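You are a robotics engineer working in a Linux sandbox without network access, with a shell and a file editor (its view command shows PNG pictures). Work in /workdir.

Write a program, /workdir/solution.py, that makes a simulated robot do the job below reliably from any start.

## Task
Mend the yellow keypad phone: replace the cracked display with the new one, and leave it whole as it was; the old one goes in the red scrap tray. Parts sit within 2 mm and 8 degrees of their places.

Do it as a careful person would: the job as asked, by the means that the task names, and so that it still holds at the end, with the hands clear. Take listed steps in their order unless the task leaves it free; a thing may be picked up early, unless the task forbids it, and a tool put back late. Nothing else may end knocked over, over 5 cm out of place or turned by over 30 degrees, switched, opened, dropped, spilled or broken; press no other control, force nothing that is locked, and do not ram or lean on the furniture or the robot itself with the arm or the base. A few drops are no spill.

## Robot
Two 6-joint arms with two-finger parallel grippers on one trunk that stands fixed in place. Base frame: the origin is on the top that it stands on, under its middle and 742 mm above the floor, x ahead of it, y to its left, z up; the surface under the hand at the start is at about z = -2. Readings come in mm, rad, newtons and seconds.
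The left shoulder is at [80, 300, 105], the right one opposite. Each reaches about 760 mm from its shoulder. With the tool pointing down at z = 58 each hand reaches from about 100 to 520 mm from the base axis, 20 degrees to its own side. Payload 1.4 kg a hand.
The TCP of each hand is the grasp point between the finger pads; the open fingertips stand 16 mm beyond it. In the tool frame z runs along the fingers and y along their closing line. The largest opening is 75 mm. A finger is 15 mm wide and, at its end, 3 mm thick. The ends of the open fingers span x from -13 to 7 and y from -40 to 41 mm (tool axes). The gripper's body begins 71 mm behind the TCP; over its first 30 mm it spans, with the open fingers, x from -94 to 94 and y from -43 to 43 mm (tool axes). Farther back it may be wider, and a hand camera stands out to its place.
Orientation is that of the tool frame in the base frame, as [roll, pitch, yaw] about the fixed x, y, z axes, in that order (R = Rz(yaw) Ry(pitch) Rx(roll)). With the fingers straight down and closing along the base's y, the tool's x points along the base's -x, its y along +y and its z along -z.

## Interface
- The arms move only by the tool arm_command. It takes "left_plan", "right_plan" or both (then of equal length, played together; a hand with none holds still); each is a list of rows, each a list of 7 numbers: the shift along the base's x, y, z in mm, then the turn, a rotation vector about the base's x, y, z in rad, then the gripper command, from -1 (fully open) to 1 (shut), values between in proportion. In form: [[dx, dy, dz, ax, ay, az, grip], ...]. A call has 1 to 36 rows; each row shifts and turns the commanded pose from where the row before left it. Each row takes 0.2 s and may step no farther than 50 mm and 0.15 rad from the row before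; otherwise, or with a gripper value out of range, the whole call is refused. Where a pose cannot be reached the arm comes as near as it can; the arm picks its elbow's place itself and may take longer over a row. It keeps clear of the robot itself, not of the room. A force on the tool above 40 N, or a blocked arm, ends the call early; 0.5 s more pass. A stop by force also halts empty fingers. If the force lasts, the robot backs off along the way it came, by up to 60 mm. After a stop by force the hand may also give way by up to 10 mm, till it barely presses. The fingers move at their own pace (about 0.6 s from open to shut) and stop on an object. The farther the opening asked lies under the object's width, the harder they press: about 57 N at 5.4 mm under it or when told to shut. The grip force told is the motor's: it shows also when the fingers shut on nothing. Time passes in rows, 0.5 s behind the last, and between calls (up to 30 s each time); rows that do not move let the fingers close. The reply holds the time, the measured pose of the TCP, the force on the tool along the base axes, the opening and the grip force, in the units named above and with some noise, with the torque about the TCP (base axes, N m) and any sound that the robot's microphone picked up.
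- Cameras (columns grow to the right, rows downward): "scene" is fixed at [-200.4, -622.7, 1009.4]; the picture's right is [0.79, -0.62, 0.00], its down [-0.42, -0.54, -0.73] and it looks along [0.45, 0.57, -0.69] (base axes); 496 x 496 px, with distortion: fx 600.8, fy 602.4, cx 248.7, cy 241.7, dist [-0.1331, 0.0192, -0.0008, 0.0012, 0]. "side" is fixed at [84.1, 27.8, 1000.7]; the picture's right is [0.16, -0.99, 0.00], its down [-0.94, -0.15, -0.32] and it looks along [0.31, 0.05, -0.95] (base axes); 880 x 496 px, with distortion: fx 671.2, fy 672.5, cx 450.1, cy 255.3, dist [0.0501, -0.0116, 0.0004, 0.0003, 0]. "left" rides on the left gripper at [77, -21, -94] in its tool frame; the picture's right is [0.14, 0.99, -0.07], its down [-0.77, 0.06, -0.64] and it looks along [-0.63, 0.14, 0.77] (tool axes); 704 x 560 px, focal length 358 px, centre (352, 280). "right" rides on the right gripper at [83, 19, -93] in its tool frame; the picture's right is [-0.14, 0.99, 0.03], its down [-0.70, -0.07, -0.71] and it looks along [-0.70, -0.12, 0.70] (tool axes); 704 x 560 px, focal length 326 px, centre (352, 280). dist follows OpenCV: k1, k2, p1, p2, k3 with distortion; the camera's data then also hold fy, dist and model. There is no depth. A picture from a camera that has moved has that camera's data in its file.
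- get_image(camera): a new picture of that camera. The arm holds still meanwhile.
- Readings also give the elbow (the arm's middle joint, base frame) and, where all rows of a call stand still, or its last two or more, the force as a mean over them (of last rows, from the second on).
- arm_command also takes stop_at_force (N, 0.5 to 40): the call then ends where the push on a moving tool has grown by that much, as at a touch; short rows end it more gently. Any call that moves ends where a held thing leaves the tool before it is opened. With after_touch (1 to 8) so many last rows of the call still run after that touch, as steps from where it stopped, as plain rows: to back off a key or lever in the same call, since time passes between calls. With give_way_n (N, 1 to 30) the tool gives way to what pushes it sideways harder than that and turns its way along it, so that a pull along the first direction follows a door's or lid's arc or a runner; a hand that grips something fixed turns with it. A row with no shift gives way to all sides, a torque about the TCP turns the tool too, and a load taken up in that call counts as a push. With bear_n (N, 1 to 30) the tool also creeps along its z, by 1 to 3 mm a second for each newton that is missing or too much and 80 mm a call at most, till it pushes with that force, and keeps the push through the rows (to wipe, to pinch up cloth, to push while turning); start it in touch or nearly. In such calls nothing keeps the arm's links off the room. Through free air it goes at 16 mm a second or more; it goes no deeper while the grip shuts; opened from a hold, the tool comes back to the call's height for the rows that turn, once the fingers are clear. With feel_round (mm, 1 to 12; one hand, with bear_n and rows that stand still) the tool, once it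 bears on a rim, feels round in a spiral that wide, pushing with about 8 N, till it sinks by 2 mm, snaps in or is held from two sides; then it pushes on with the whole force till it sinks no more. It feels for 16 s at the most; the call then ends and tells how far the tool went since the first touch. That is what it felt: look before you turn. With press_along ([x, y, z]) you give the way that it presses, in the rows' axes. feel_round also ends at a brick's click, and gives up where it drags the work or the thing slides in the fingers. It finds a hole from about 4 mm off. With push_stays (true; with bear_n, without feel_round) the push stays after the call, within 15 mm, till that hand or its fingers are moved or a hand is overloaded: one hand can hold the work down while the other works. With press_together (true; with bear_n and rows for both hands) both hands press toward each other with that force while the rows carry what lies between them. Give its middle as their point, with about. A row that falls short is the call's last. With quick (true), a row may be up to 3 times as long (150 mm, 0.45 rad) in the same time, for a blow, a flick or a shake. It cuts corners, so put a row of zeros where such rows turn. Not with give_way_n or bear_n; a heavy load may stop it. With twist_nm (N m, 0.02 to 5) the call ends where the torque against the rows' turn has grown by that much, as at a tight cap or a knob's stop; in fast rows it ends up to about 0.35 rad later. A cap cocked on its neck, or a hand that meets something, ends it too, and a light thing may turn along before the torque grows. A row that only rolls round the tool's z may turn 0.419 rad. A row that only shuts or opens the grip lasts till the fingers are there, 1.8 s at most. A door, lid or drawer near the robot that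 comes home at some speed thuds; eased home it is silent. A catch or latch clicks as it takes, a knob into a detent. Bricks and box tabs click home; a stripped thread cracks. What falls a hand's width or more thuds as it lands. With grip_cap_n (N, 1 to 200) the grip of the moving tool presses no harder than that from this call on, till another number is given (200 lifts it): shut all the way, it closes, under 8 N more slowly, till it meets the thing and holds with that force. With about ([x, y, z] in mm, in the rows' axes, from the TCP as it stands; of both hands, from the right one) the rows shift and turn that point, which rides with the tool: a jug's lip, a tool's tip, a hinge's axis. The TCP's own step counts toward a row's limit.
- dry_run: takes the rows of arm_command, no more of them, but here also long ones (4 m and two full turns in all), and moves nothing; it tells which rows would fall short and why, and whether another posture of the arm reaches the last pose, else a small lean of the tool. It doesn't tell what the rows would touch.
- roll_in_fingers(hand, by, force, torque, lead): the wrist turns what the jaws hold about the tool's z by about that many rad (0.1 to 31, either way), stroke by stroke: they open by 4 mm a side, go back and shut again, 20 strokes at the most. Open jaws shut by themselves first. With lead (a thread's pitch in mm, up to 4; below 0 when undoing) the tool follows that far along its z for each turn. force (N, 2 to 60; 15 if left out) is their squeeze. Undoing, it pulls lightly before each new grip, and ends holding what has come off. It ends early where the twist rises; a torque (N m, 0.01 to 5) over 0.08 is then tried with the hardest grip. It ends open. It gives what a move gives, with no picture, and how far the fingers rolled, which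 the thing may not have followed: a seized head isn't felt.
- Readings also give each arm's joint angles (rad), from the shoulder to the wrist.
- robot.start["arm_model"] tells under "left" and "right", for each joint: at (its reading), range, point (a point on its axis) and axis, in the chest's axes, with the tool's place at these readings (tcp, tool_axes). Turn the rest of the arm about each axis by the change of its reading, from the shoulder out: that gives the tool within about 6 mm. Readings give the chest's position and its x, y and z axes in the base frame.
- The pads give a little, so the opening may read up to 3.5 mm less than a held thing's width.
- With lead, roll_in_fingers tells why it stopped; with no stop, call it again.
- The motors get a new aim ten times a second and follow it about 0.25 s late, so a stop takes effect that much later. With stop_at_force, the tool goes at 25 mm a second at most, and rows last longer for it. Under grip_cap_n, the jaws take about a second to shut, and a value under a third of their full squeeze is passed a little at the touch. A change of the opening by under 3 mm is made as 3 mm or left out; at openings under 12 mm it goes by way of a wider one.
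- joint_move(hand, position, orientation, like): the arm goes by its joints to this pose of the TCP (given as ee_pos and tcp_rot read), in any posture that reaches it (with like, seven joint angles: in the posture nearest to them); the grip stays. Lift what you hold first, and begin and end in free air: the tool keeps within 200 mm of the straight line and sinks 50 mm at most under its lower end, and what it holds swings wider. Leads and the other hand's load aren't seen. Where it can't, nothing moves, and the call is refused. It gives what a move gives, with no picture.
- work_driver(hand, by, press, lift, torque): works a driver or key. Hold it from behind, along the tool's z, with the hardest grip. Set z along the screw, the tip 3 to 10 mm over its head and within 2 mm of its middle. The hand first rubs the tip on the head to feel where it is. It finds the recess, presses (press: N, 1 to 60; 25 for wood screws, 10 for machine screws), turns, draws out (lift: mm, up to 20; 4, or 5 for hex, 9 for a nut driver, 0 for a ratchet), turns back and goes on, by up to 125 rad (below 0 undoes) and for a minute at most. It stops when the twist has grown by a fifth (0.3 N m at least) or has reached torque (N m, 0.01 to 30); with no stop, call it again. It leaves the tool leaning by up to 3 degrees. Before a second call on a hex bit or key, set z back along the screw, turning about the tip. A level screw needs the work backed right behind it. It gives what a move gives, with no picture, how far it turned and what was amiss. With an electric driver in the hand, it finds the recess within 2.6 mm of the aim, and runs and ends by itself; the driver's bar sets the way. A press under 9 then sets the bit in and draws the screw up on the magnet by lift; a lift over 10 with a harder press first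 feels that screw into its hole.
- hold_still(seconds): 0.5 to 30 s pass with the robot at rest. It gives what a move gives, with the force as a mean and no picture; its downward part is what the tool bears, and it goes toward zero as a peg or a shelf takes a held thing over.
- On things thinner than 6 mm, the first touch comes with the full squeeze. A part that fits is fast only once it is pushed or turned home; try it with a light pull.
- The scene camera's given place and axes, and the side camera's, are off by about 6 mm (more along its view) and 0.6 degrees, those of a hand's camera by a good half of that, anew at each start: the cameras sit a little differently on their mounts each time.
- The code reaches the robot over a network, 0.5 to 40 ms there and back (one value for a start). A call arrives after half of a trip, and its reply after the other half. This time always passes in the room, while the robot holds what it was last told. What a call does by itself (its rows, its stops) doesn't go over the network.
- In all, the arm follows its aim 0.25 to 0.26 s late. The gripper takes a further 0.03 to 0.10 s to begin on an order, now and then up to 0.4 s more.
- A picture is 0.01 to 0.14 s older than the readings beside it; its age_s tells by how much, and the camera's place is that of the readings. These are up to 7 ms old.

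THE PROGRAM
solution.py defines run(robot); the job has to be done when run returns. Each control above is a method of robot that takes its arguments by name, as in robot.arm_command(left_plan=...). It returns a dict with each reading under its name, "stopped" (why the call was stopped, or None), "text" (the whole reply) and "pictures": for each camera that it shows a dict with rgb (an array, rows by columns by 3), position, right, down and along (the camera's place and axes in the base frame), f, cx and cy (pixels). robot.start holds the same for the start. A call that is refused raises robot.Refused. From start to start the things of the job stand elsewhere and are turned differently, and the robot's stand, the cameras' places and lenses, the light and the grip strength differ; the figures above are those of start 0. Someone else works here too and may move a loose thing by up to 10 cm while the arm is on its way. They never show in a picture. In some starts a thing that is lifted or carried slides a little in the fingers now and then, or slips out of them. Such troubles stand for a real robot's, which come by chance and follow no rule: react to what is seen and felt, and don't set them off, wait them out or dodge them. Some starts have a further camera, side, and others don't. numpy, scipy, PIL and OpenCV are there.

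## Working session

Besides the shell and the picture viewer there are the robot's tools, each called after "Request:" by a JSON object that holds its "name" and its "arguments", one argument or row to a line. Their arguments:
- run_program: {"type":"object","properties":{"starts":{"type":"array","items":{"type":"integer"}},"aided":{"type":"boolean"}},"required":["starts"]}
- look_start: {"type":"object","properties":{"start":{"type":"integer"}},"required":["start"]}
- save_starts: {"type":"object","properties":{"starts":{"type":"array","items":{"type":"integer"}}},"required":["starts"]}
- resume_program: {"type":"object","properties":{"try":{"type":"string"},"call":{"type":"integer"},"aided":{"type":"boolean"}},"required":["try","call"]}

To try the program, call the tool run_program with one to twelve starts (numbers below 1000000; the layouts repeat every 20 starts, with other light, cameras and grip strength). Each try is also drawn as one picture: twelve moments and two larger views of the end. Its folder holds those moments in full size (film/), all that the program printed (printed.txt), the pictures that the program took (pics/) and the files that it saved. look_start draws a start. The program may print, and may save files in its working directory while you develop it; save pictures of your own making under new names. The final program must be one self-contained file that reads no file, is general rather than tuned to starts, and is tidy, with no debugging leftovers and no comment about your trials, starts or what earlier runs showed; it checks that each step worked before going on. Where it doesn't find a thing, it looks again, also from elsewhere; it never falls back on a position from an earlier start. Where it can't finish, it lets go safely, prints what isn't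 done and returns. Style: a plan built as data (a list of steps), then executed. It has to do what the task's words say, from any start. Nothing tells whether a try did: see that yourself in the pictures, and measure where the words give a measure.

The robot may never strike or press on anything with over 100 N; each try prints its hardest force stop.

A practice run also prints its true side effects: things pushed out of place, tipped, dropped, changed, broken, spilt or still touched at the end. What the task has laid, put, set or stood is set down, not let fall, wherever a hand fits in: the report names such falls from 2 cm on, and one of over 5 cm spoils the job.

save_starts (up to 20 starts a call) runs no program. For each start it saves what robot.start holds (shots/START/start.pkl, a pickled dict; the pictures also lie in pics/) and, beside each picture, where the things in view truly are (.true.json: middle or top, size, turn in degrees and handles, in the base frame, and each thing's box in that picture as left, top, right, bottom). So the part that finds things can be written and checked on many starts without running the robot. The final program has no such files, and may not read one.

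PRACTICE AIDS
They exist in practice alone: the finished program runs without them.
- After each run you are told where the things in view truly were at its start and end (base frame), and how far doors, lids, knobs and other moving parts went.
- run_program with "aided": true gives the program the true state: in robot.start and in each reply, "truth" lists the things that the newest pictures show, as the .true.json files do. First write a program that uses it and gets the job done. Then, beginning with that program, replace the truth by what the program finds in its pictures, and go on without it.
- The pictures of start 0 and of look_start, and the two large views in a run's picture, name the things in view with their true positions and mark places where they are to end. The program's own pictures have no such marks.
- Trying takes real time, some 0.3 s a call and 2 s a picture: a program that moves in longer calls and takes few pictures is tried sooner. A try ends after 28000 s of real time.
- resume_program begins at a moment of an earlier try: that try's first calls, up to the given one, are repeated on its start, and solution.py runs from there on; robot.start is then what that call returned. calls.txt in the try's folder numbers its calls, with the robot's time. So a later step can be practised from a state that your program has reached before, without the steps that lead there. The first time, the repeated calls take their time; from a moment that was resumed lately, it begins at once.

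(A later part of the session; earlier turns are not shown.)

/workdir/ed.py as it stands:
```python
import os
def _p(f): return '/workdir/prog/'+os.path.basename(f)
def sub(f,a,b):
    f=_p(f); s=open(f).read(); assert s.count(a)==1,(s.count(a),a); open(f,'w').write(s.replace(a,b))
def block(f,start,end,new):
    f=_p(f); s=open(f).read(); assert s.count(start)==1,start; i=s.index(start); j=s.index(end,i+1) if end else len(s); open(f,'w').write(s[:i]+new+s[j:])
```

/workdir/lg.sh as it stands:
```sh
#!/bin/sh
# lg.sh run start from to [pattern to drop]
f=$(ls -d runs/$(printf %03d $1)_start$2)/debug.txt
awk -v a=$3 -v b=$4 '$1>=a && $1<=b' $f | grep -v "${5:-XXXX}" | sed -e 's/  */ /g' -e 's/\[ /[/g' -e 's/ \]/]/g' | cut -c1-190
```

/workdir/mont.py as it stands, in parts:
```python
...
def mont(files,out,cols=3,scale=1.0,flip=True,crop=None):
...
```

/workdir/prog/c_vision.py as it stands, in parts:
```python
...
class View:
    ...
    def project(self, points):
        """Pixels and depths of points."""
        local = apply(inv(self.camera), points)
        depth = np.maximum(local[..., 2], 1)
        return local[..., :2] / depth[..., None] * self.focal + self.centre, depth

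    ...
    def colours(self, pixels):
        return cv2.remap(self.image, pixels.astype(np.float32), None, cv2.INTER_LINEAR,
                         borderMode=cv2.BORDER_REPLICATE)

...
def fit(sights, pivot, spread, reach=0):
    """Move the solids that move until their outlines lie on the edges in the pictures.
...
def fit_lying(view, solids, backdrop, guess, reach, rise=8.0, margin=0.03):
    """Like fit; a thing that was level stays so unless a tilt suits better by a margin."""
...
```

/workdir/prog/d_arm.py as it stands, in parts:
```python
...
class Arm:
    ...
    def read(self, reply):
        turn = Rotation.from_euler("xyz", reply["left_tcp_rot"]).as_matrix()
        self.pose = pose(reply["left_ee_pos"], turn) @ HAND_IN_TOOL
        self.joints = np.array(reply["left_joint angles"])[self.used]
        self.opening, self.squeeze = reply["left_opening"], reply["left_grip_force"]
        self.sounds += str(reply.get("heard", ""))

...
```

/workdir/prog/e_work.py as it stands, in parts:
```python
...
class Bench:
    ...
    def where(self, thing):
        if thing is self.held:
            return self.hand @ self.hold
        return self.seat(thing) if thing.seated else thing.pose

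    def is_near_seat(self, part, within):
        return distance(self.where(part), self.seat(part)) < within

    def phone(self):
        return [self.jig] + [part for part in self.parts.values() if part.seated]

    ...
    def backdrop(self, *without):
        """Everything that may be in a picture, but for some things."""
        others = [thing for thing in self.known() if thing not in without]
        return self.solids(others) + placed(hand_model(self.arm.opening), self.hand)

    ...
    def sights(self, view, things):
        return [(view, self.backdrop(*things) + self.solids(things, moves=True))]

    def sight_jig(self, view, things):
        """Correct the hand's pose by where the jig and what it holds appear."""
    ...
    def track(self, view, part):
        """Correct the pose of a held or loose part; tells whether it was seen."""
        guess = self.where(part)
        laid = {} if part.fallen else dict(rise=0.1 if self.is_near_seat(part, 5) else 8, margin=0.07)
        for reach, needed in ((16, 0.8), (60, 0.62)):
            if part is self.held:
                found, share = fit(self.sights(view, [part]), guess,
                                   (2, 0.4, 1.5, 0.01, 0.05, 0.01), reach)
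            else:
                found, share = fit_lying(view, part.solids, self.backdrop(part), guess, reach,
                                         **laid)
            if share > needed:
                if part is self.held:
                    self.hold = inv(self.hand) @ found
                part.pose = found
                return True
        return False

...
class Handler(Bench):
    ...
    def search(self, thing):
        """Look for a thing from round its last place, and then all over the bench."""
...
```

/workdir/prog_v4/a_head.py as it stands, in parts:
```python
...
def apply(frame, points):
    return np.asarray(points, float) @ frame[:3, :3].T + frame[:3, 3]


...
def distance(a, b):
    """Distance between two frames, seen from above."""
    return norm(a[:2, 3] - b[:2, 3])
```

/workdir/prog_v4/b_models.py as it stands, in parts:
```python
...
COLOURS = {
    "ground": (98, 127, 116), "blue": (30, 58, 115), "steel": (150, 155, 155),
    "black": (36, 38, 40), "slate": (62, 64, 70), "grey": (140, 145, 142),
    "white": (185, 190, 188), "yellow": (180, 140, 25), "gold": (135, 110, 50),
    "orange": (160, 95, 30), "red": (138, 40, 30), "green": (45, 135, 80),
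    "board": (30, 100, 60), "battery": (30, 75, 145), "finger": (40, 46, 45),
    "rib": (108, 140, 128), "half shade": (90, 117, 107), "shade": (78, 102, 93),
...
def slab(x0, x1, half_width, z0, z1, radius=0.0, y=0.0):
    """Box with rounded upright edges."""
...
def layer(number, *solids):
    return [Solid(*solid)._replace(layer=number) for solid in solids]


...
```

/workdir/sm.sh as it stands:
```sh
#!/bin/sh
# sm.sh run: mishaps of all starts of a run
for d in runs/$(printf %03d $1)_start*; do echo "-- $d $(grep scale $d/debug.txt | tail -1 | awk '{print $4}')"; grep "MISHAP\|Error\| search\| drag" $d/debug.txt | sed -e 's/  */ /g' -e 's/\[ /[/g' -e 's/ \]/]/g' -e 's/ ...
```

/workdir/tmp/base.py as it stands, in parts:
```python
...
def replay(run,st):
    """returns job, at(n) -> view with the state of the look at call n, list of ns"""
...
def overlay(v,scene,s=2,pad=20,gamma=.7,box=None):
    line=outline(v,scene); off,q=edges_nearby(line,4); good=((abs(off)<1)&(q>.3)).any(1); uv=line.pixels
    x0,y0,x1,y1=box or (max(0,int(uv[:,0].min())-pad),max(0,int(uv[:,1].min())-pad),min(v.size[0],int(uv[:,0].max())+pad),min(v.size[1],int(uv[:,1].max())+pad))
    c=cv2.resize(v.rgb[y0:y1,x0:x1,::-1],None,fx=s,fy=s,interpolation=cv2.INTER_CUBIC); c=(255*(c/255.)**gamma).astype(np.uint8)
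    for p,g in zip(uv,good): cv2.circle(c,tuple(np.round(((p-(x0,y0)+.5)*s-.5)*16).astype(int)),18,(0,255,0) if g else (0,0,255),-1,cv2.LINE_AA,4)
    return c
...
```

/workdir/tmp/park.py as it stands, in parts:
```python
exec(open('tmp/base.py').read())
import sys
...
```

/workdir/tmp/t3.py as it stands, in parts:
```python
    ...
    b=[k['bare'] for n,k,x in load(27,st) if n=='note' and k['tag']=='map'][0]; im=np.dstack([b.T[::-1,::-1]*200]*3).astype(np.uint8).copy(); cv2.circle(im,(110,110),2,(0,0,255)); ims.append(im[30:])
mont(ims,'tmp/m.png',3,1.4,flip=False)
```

```bash
cd /workdir && ./sm.sh 54 5; ./lg.sh 54 46 425 452 "settle\|grip "; ./lg.sh 54 36 85 125 "settle\|grip \|travel"
```

```text
-- runs/054_start25 0.9525
362 694  the board is not in its seat 
519 1005  the battery is not in its seat 
-- runs/054_start32 0.9611
361 692  the arm stopped the held thing left the tool
367 699 drag from [-119. -170. 13. 0. 0. 6.] 12.0 by [-10. 15.] 12.0
-- runs/054_start33 0.935
294 537  the arm stopped the held thing left the tool
-- runs/054_start36 1.0591
108 180  the battery is not where it was [0.94, 0.6, 0.6]
111 184  the battery is not where it was [0.93, 0.61, 0.61]
516 994  the cover is not in its seat 
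-- runs/054_start37 1.0697
357 740  the arm stopped the held thing left the tool
365 756 drag from [-93. -75. -0. 0. 0. -10.] 1.5 by [-18. 3.] 12.0
380 794 drag from [-114. -72. -0. 0. 0. -9.] 1.5 by [-19. 3.] 12.0
394 829 drag from [-140. -68. -0. 0. 0. -9.] 9.0 by [-18. 5.] 12.0
455 971  the arm stopped the held thing left the tool
-- runs/054_start38 1.01
-- runs/054_start39 0.944
339 613  the arm stopped the held thing left the tool
345 621 drag from [23. -3. 26. -3. -4. -0.] 12.0 by [0. 6.] 12.0
381 696  the arm stopped the held thing left the tool
387 703 drag from [-94. -97. 12. 0. 0. -13.] 12.0 by [-1. -3.] 12.0
-- runs/054_start46 1.0544
464 880  the battery is not where it was [0.95, 0.59, 0.59]
467 884  the battery is not where it was [0.94, 0.57, 0.57]
470 888  the battery is not where it was [0.93, 0.6, 0.6]
473 892  the battery is not where it was [0.94, 0.61, 0.61]
478 897  the battery is not where it was [0.95, 0.56, 0.56]
-- runs/054_start50 1.0641
224 400  the arm stopped the held thing left the tool
-- runs/054_start51 1.0164
425 803 see [0.97] hold [-0.11 0.05 2.7 -0.05 -0.12 0.16]
426 804 travel [213. 266. 50.] 5 [-1.84 0.29 0.4 -0.02 0.11 -0.23]
427 807 travel [179. 151. 48.] 5 [-1.49 0.15 -1.1 0.05 0.37 -0.11]
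428 807 see [0.93, 0.95] hold [0.06 0.09 2.46 -0.05 -0.22 0.16] seat [3.13 4.18 9.55 0.14 0.65 -0.3]
433 823 see [0.95, 0.97] hold [0.12 0.1 2.38 -0.06 -0.26 0.17] seat [0.55 0.65 5.39 0.06 0.11 0.06]
435 826 see [0.95, 0.97] hold [0.13 0.11 2.36 -0.06 -0.26 0.17] seat [-0.03 -0.13 5.88 -0.01 -0.01 -0.02]
437 833 lowered [-0.35 -0.21 1.49 -0.24 0.03 -0.08]
438 833 see [0.95, 0.97] hold [0.15 0.11 2.34 -0.06 -0.26 0.18] seat [-0.62 -0.22 1.52 -0.14 -0.11 -0.12]
438 833 misfit antenna held [-0.62 -0.22 1.52 -0.14 -0.11 -0.12]
438 833 press
442 841 HEARD snap None [-1.7, 1.2, 17.7]
443 843 release
446 847 see [0.93, 0.99] hand-part [0.11 0.48 13.58 -0.66 -0.67 0.04] seat [-0.02 -0.04 0.02 0. 0. -0.08]
446 847 misfit antenna free [-0.02 -0.04 0.02 0. 0. -0.08]
446 847 == mount battery
446 847 hover battery
446 847 grasp battery
447 848 approach battery
448 849 travel [173. 145. 58.] 6 [-1.66 1.68 1.26 -0.09 -0.14 -0.06]
449 852 travel [83. 112. 58.] 5 [-0.61 2.84 0.31 0.36 0.19 -0.28]
451 854 travel [86. 115. 22.] 5 [0.27 0.52 -0.55 0.13 0.09 -0.11]
 85 125 ribs [(0.57, 242.0, -28.0, 12)]
 85 125 set_down
 93 152 lowered [2.12 0.07 -4.09 -0.14 -0.08 0.09]
 93 152 release
 96 157 see [1.0] hand-part [-0.47 0.67 25.14 -0.49 0.11 0.16]
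 96 157 == park battery
 96 157 grasp battery
102 169 see [0.86] hand-part [-0.48 -0.2 14.08 -0.27 -0.37 -0.05]
104 175 see [0.87] hand-part [0.94 0.95 2.8 -0.04 -0.12 0.26]
106 176 see [0.92] hand-part [0.93 0.25 2.84 -0.11 -0.12 0.25]
106 176 lift battery
108 180 LOST battery [0.94, 0.6, 0.6]
108 180 !! MISHAP the battery is not where it was [0.94, 0.6, 0.6]
108 180 recover
110 184 == park battery
111 184 LOST battery [0.93, 0.61, 0.61]
111 184 !! MISHAP the battery is not where it was [0.93, 0.61, 0.61]
111 184 recover
113 188 == park battery
114 188 see [0.93, 0.63, 0.63] hold [1.02 0.09 2.64 -0.13 -0.29 0.08] seat [0.32 0.53 13.37 -0.77 -0. -0.38]
114 188 place table [-10. 100.]
116 191 set_down
121 207 lowered [-0.74 1.73 -0.06 0.07 0.12 -0.11]
121 207 release
124 211 see [0.96] hand-part [1.75 1.06 13.08 -0.47 -0.46 0.36]
124 211 == park antenna
124 211 grasp antenna
```

```bash
cd /workdir && cat > tmp/t.py <<'E'
exec(open('tmp/base.py').read())
ims=[]
for run,st,n in ((54,36,108),(54,46,464),(54,46,478)):
    j,at,ns=replay(run,st); v=at(n); j.sight_jig(v,j.phone()); p=j.held
    ims.append(overlay(v,j.sights(v,[p])[0][1],s=2,box=(200,100,440,380)))
mont(ims,'tmp/m.png',3)
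E
timeout 200 python - < tmp/t.py
```

```text
(no output)
```

View /workdir/tmp/m.png

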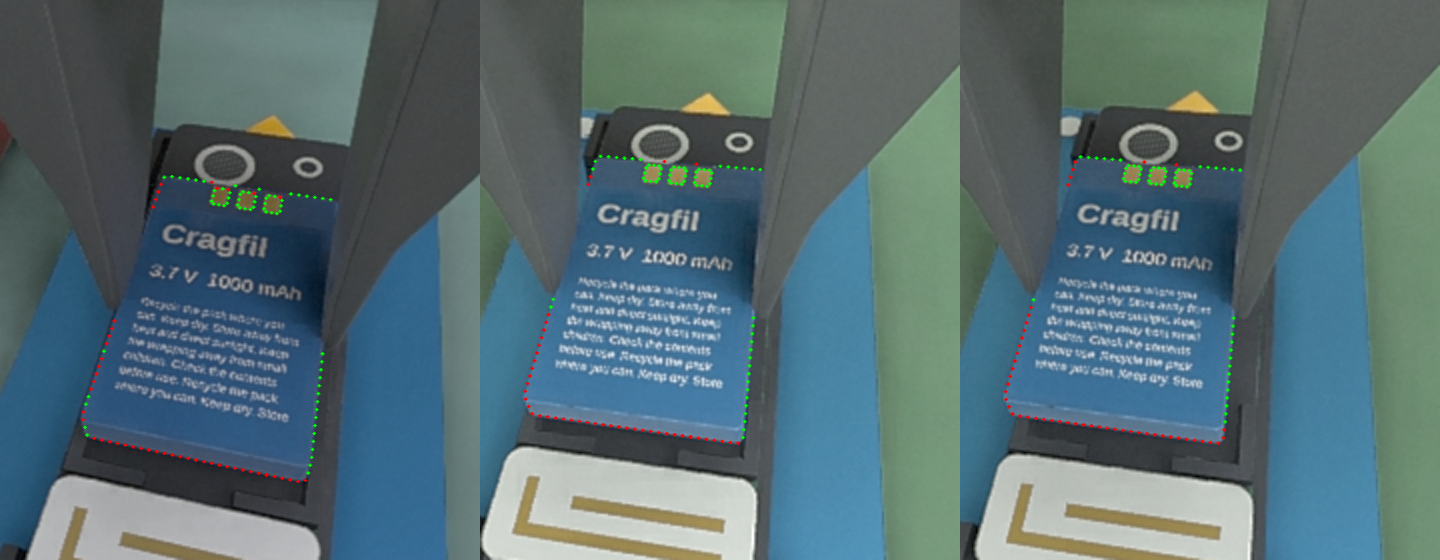

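```bash
cd /workdir && cat > tmp/t.py <<'E'
exec(open('tmp/base.py').read())
S=[]
for run,st in [(54,s) for s in (25,32,33,36,37,38,39,46,50,51)]:
    j,at,ns=replay(run,st); looks={k['n']:k for n,k,x in j.log if n=='note' and k['tag']=='look'}
    T=open(f'runs/{run:03d}_start{st}/debug.txt').read().split('\n')
    g=lambda s:int([l for l in T if s in l][0].split()[0])
    a,b,c=g('== park battery'),g('== park antenna'),g('== mount battery'); d=min(g('== snap_on cover') if st!=46 else 480,c+45)
    sel=[n for n in ns if a<n<=b or c<n<=d]; S.append((j,at,sel,st))
    n=[n for n in sel if looks[n]['held']=='battery'][0]; v=at(n); p=j.held; F=j.where(p); k=p.scale
    pts=apply(F,np.array([[(-24.5,y,5.4) for y in range(-12,13,3)],[(-26.4,y,2.5) for y in range(-12,13,3)],[(-26.4,y,-2.5) for y in range(-12,13,3)],[(22,y,5.4) for y in (-14,-13,-12,-11,10,11,12,13,14)]])*k)
    print(st,*np.median(v.colours(v.project(pts)[0]),axis=1).round())
def ev():
    out=[]
    for j,at,sel,st in S:
        p=j.parts['battery']; p.model=BATTERY
        for n in sel:
            v=at(n)
            if distance(j.hand,j.where(p))>40: continue
            if distance(j.hand,j.jig.pose)<65: j.sight_jig(v,j.phone())
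            F=j.where(p); f,s=fit(j.sights(v,[p]),F,(2,.4,1.5,.01,.05,.01) if j.held else (12,12,8,.004,.004,.15),16)
            out.append((s,p.seated,p is j.held,j.is_near_seat(p,30)))
    o=np.array(out)
    for nm,m in (('seated',o[:,1]>0),('held near',(o[:,2]>0)&(o[:,3]>0)),('held far',(o[:,2]>0)&(o[:,3]==0)),('loose',(o[:,1]+o[:,2])==0)): print('  ',nm,m.sum(),np.percentile(o[m,0],[0,10,50]))
ev()
COLOURS['battery']=(38,78,135); COLOURS['dull blue']=(65,85,125)
BATTERY=BATTERY[:1]+layer(6,(slab(-29.41,-29.41,16,32.7,38),'dull blue'))+BATTERY[1:]
ev()
COLOURS['plastic']=(66,66,69); ev()
E
timeout 500 python - < tmp/t.py
```

```text
25 [ 26.  58. 111.] [32. 50. 82.] [19. 22. 27.] [19. 29. 50.]
32 [ 26.  49. 100.] [37. 49. 79.] [15. 16. 18.] [21. 30. 52.]
33 [ 42.  70. 140.] [ 53.  66. 105.] [29. 30. 34.] [31. 41. 68.]
36 [23. 55. 93.] [36. 52. 74.] [18. 19. 21.] [21. 34. 51.]
37 [ 33.  54. 103.] [40. 51. 80.] [27. 25. 29.] [26. 32. 54.]
38 [ 36.  69. 145.] [ 52.  66. 110.] [25. 25. 30.] [28. 39. 69.]
39 [ 31.  64. 119.] [ 45.  69. 114.] [22. 31. 47.] [26. 39. 63.]
46 [ 37.  86. 130.] [ 53.  83. 112.] [30. 33. 36.] [34. 55. 75.]
50 [ 29.  68. 108.] [41. 64. 86.] [25. 27. 26.] [28. 43. 58.]
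51 [20. 45. 89.] [29. 40. 68.] [14. 14. 16.] [18. 27. 46.]
   seated 32 [0.79 0.82 0.88]
   held near 55 [0.56 0.61 0.81]
   held far 21 [0.81 0.84 0.87]
   loose 60 [0.83 0.87 0.97]
   seated 32 [0.67 0.68 0.73]
   held near 55 [0.67 0.72 0.84]
   held far 21 [0.69 0.75 0.79]
   loose 60 [0.69 0.73 0.82]
   seated 32 [0.63 0.68 0.75]
   held near 55 [0.63 0.71 0.85]
   held far 21 [0.69 0.75 0.79]
   loose 60 [0.69 0.74 0.82]
```

```bash
cd /workdir && python - <<'E'
s=open('tmp/t.py').read(); s=s[:s.index('\nev()\n')].replace("    print(st,*np.median","    0 and print(st,*np.median")
s+='''
for c in ((45,80,140),(55,85,140),(60,90,150),(65,90,140)):
    COLOURS['battery']=c; print(c); ev()
'''
open('tmp/t.py','w').write(s)
E
timeout 500 python - < tmp/t.py
```

```text
(45, 80, 140)
   seated 32 [0.85 0.85 0.91]
   held near 55 [0.65 0.76 0.92]
   held far 21 [0.84 0.92 0.95]
   loose 60 [0.83 0.89 0.97]
(55, 85, 140)
   seated 32 [0.86 0.9  0.92]
   held near 55 [0.79 0.88 0.95]
   held far 21 [0.84 0.92 0.95]
   loose 60 [0.87 0.92 0.98]
(60, 90, 150)
   seated 32 [0.89 0.91 0.93]
   held near 55 [0.85 0.89 0.96]
   held far 21 [0.84 0.93 0.95]
   loose 60 [0.89 0.93 0.99]
(65, 90, 140)
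   seated 32 [0.9  0.91 0.93]
   held near 55 [0.84 0.88 0.94]
   held far 21 [0.84 0.93 0.95]
   loose 60 [0.9  0.92 0.99]
```

```bash
cd /workdir && python - <<'E'
from ed import *
sub('b_models.py','"battery": (30, 75, 145)','"battery": (58, 87, 143)')
sub('e_work.py','for reach, needed in ((16, 0.8), (60, 0.62)):','for reach, needed in ((16, 0.8), (60, 0.52 if part is self.held else 0.62)):')
E
cat > tmp/shares.py <<'E'
import glob,re,sys,numpy as np,collections
D=collections.defaultdict(list)
for f in sorted(glob.glob('runs/%s_start*/debug.txt'%sys.argv[1])):
    for l in open(f):
        if '==' in l: step=l.split('==')[1].strip()
        m=re.search(r' see \[(.*?)\] (\S+)',l)
        if m:
            q=[float(x) for x in m.group(1).split(',')]; w=f[9:-10]+':'+l.split()[0]
            D[step,m.group(2)].append((q[-1],w))
            if len(q)>1 and ' seat ' in l: D[step,'jig'].append((q[0],w))
for k,v in D.items():
    v.sort()
    if v[0][0]<0.8: print(*k,len(v),v[0],v[len(v)//10][0],v[len(v)//2][0])
E
python tmp/shares.py 054; ./lg.sh 54 25 350 362 "settle\|grip \|travel";  ./lg.sh 54 25 505 519 "settle\|grip \|travel"; ./lg.sh 54 36 503 516 "settle\|grip \|travel"
```

```text
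park battery hold 10 (0.63, 'start36:114') 0.64 0.78
park speaker hand-part 42 (0.78, 'start33:195') 0.82 0.93
park cradle hold 10 (0.65, 'start36:214') 0.74 0.83
snap_on cradle hand-part 45 (0.64, 'start36:403') 0.79 0.92
snap_on cradle hold 45 (0.66, 'start36:396') 0.74 0.86
snap_on speaker hold 49 (0.76, 'start33:408') 0.83 0.91
snap_on speaker jig 49 (0.73, 'start37:638') 0.79 0.89
mount battery hold 51 (0.63, 'start38:451') 0.71 0.85
park speaker hand 2 (0.79, 'start33:167') 0.79 0.8
350 656 see [1.0, 0.92] hold [-1.38 0.11 -1.57 0.06 0.17 0.16] seat [-0.14 2.16 11.88 0.03 0.04 0.17]
359 686 see [0.99, 0.91] hold [-1.44 0.09 -1.53 -0.04 0.14 0.14] seat [-0.81 0.44 7.68 0.03 -0.05 0.08]
361 694 lowered [-0.12 0.55 1.58 -0.15 -0.06 0.08]
362 694 see [0.99, 0.88] hold [-1.53 0.07 -1.58 -0.28 -0.18 0.13] seat [0.1 0.26 1.65 0.04 0.12 -0.01]
362 694 misfit board held [0.1 0.26 1.65 0.04 0.12 -0.01]
362 694 !! MISHAP the board is not in its seat 
362 694 recover
507 981 see [0.97, 0.73, 0.73] hold [0.5 0.1 1.15 0.13 -0.01 0.08] seat [-0.82 -0.53 14.35 -0.24 0.4 0.18]
510 989 see [0.97, 0.84] hold [0.6 0.14 1. 0.12 -0.12 0.06] seat [-0.19 -0.2 6.32 -0.09 0.41 -0.12]
512 997 lowered [1.98 -0.23 2.4 -0.05 -0.11 0.16]
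513 997 see [0.96, 0.98] hold [0.62 0.12 0.92 0.1 -0.63 0.1] seat [1.83 -0.67 2.56 0.02 0.37 0.16]
515 1000 see [0.97, 0.91] hold [0.54 0.15 1.01 0.04 -0.63 0.01] seat [-0.47 1.19 3.28 -0.03 0.12 0.06]
517 1003 see [0.96, 0.95] hold [0.7 0.16 0.79 0.03 -0.69 -0.02] seat [-1.03 -1.1 2.26 0.1 0.16 -0.06]
519 1005 see [0.98, 0.93] hold [0.76 0.17 0.76 0.06 -0.59 0.] seat [-0.49 0.24 1.39 0.34 0.54 -0.05]
519 1005 misfit battery held [-0.49 0.24 1.39 0.34 0.54 -0.05]
519 1005 !! MISHAP the battery is not in its seat 
519 1005 recover
503 964 see [1.0] hand-part [1.06 -0.03 5.34 0.12 0.1 0.01]
505 965 see [1.0] hand-part [1.06 0.1 5.28 0.12 0.1 0.01]
505 965 lift cover
507 970 see [1.0] hold [1.04 0.12 5.34 0.86 -0.19 -0.]
510 976 see [1.0, 0.99] hold [1.13 0.16 5.22 1.08 -0.29 -0.01] seat [0.48 -0.09 23. -0.03 0.33 0.21]
513 984 see [1.0, 0.99] hold [1.14 0.16 5.19 1.15 -0.31 -0.01] seat [-0.97 -0.47 16.57 -0.22 -0.02 -0.17]
515 994 lowered [-1.24 -0.23 4.99 0.01 -0.02 -0.05]
516 994 see [1.0, 0.99] hold [0.66 0.19 5.35 1.12 3.43 0.09] seat [-0.45 -0.03 5.09 -0.05 -3.78 -0.19]
516 994 misfit cover held [-0.45 -0.03 5.09 -0.05 -3.78 -0.19]
516 994 !! MISHAP the cover is not in its seat 
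516 994 recover
```

```bash
cd /workdir && cat > tmp/t.py <<'E'
exec(open('tmp/base.py').read())
ims=[]
for run,st,n,nm in ((54,36,403,'cradle'),(54,36,396,'cradle'),(54,33,408,'speaker')):
    j,at,ns=replay(run,st); v=at(n); j.sight_jig(v,j.phone()); p=j.parts[nm]; j.track(v,p)
    ims.append(overlay(v,j.sights(v,[p])[0][1],s=2,box=(190,20,440,350)))
mont(ims,'tmp/m.png',3)
E
timeout 200 python - < tmp/t.py
```

```text
(no output)
```

View /workdir/tmp/m.png

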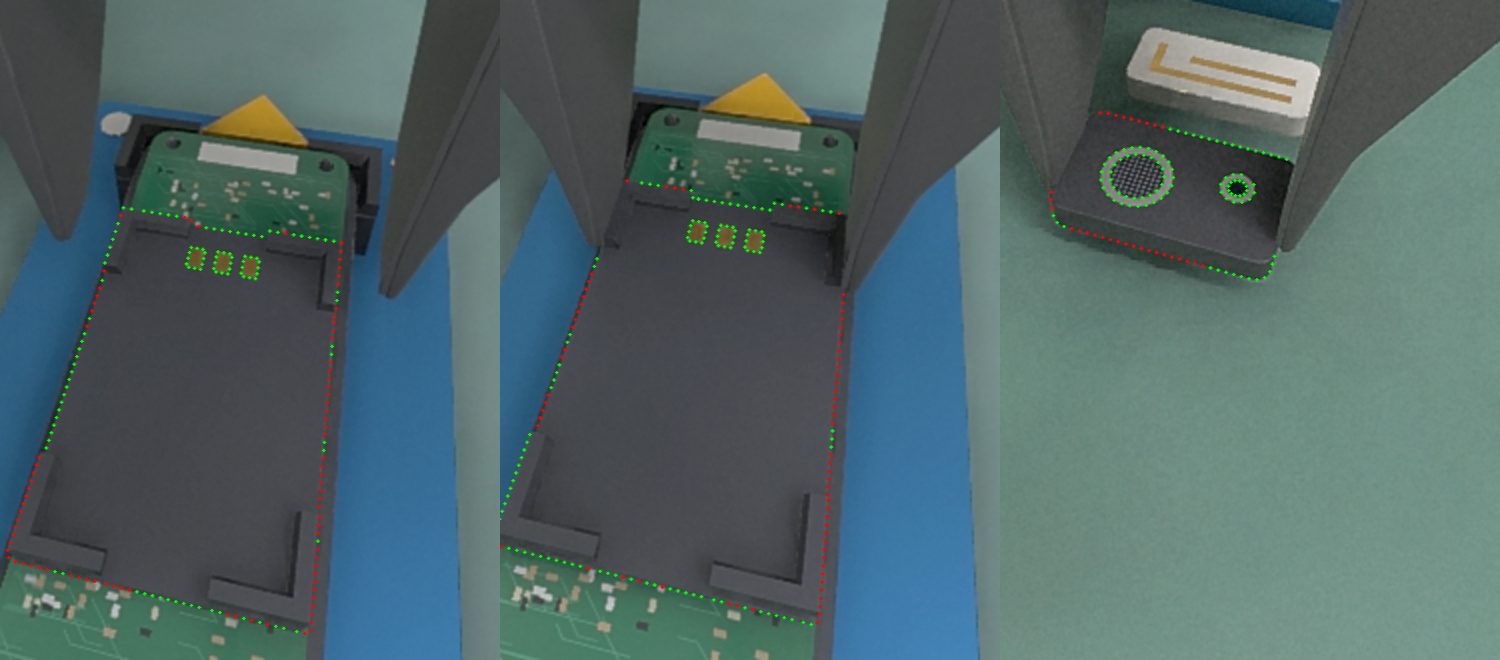

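```bash
cd /workdir && python - <<'E'
from ed import *
block('e_work.py','    def track(self','            if share > needed:\n                if part is self.held','''    def track(self, view, part):
        """Correct the pose of a held or loose part; tells whether it was seen."""
        guess = self.where(part)
        in_seat = self.is_near_seat(part, 5) and not part.fallen
        for reach, needed in ((16, 0.8), (60, 0.52 if in_seat or part is self.held else 0.62)):
            if part is self.held:
                found, share = fit(self.sights(view, [part]), guess,
                                   (2, 0.4, 1.5, 0.01, 0.05, 0.01), reach)
            else:
                found, share = fit_lying(view, part.solids, self.backdrop(part), guess, reach,
                                         0.1 if in_seat else 8, 0.03 if part.fallen else 0.07)
''')
E
sed -n '/def track/,/return False/p' prog/e_work.py | tail -9; ./build.sh; python -c "import solution"
```

```text
            else:
                found, share = fit_lying(view, part.solids, self.backdrop(part), guess, reach,
                                         0.1 if in_seat else 8, 0.03 if part.fallen else 0.07)
            if share > needed:
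                if part is self.held:
                    self.hold = inv(self.hand) @ found
                part.pose = found
                return True
        return False
```

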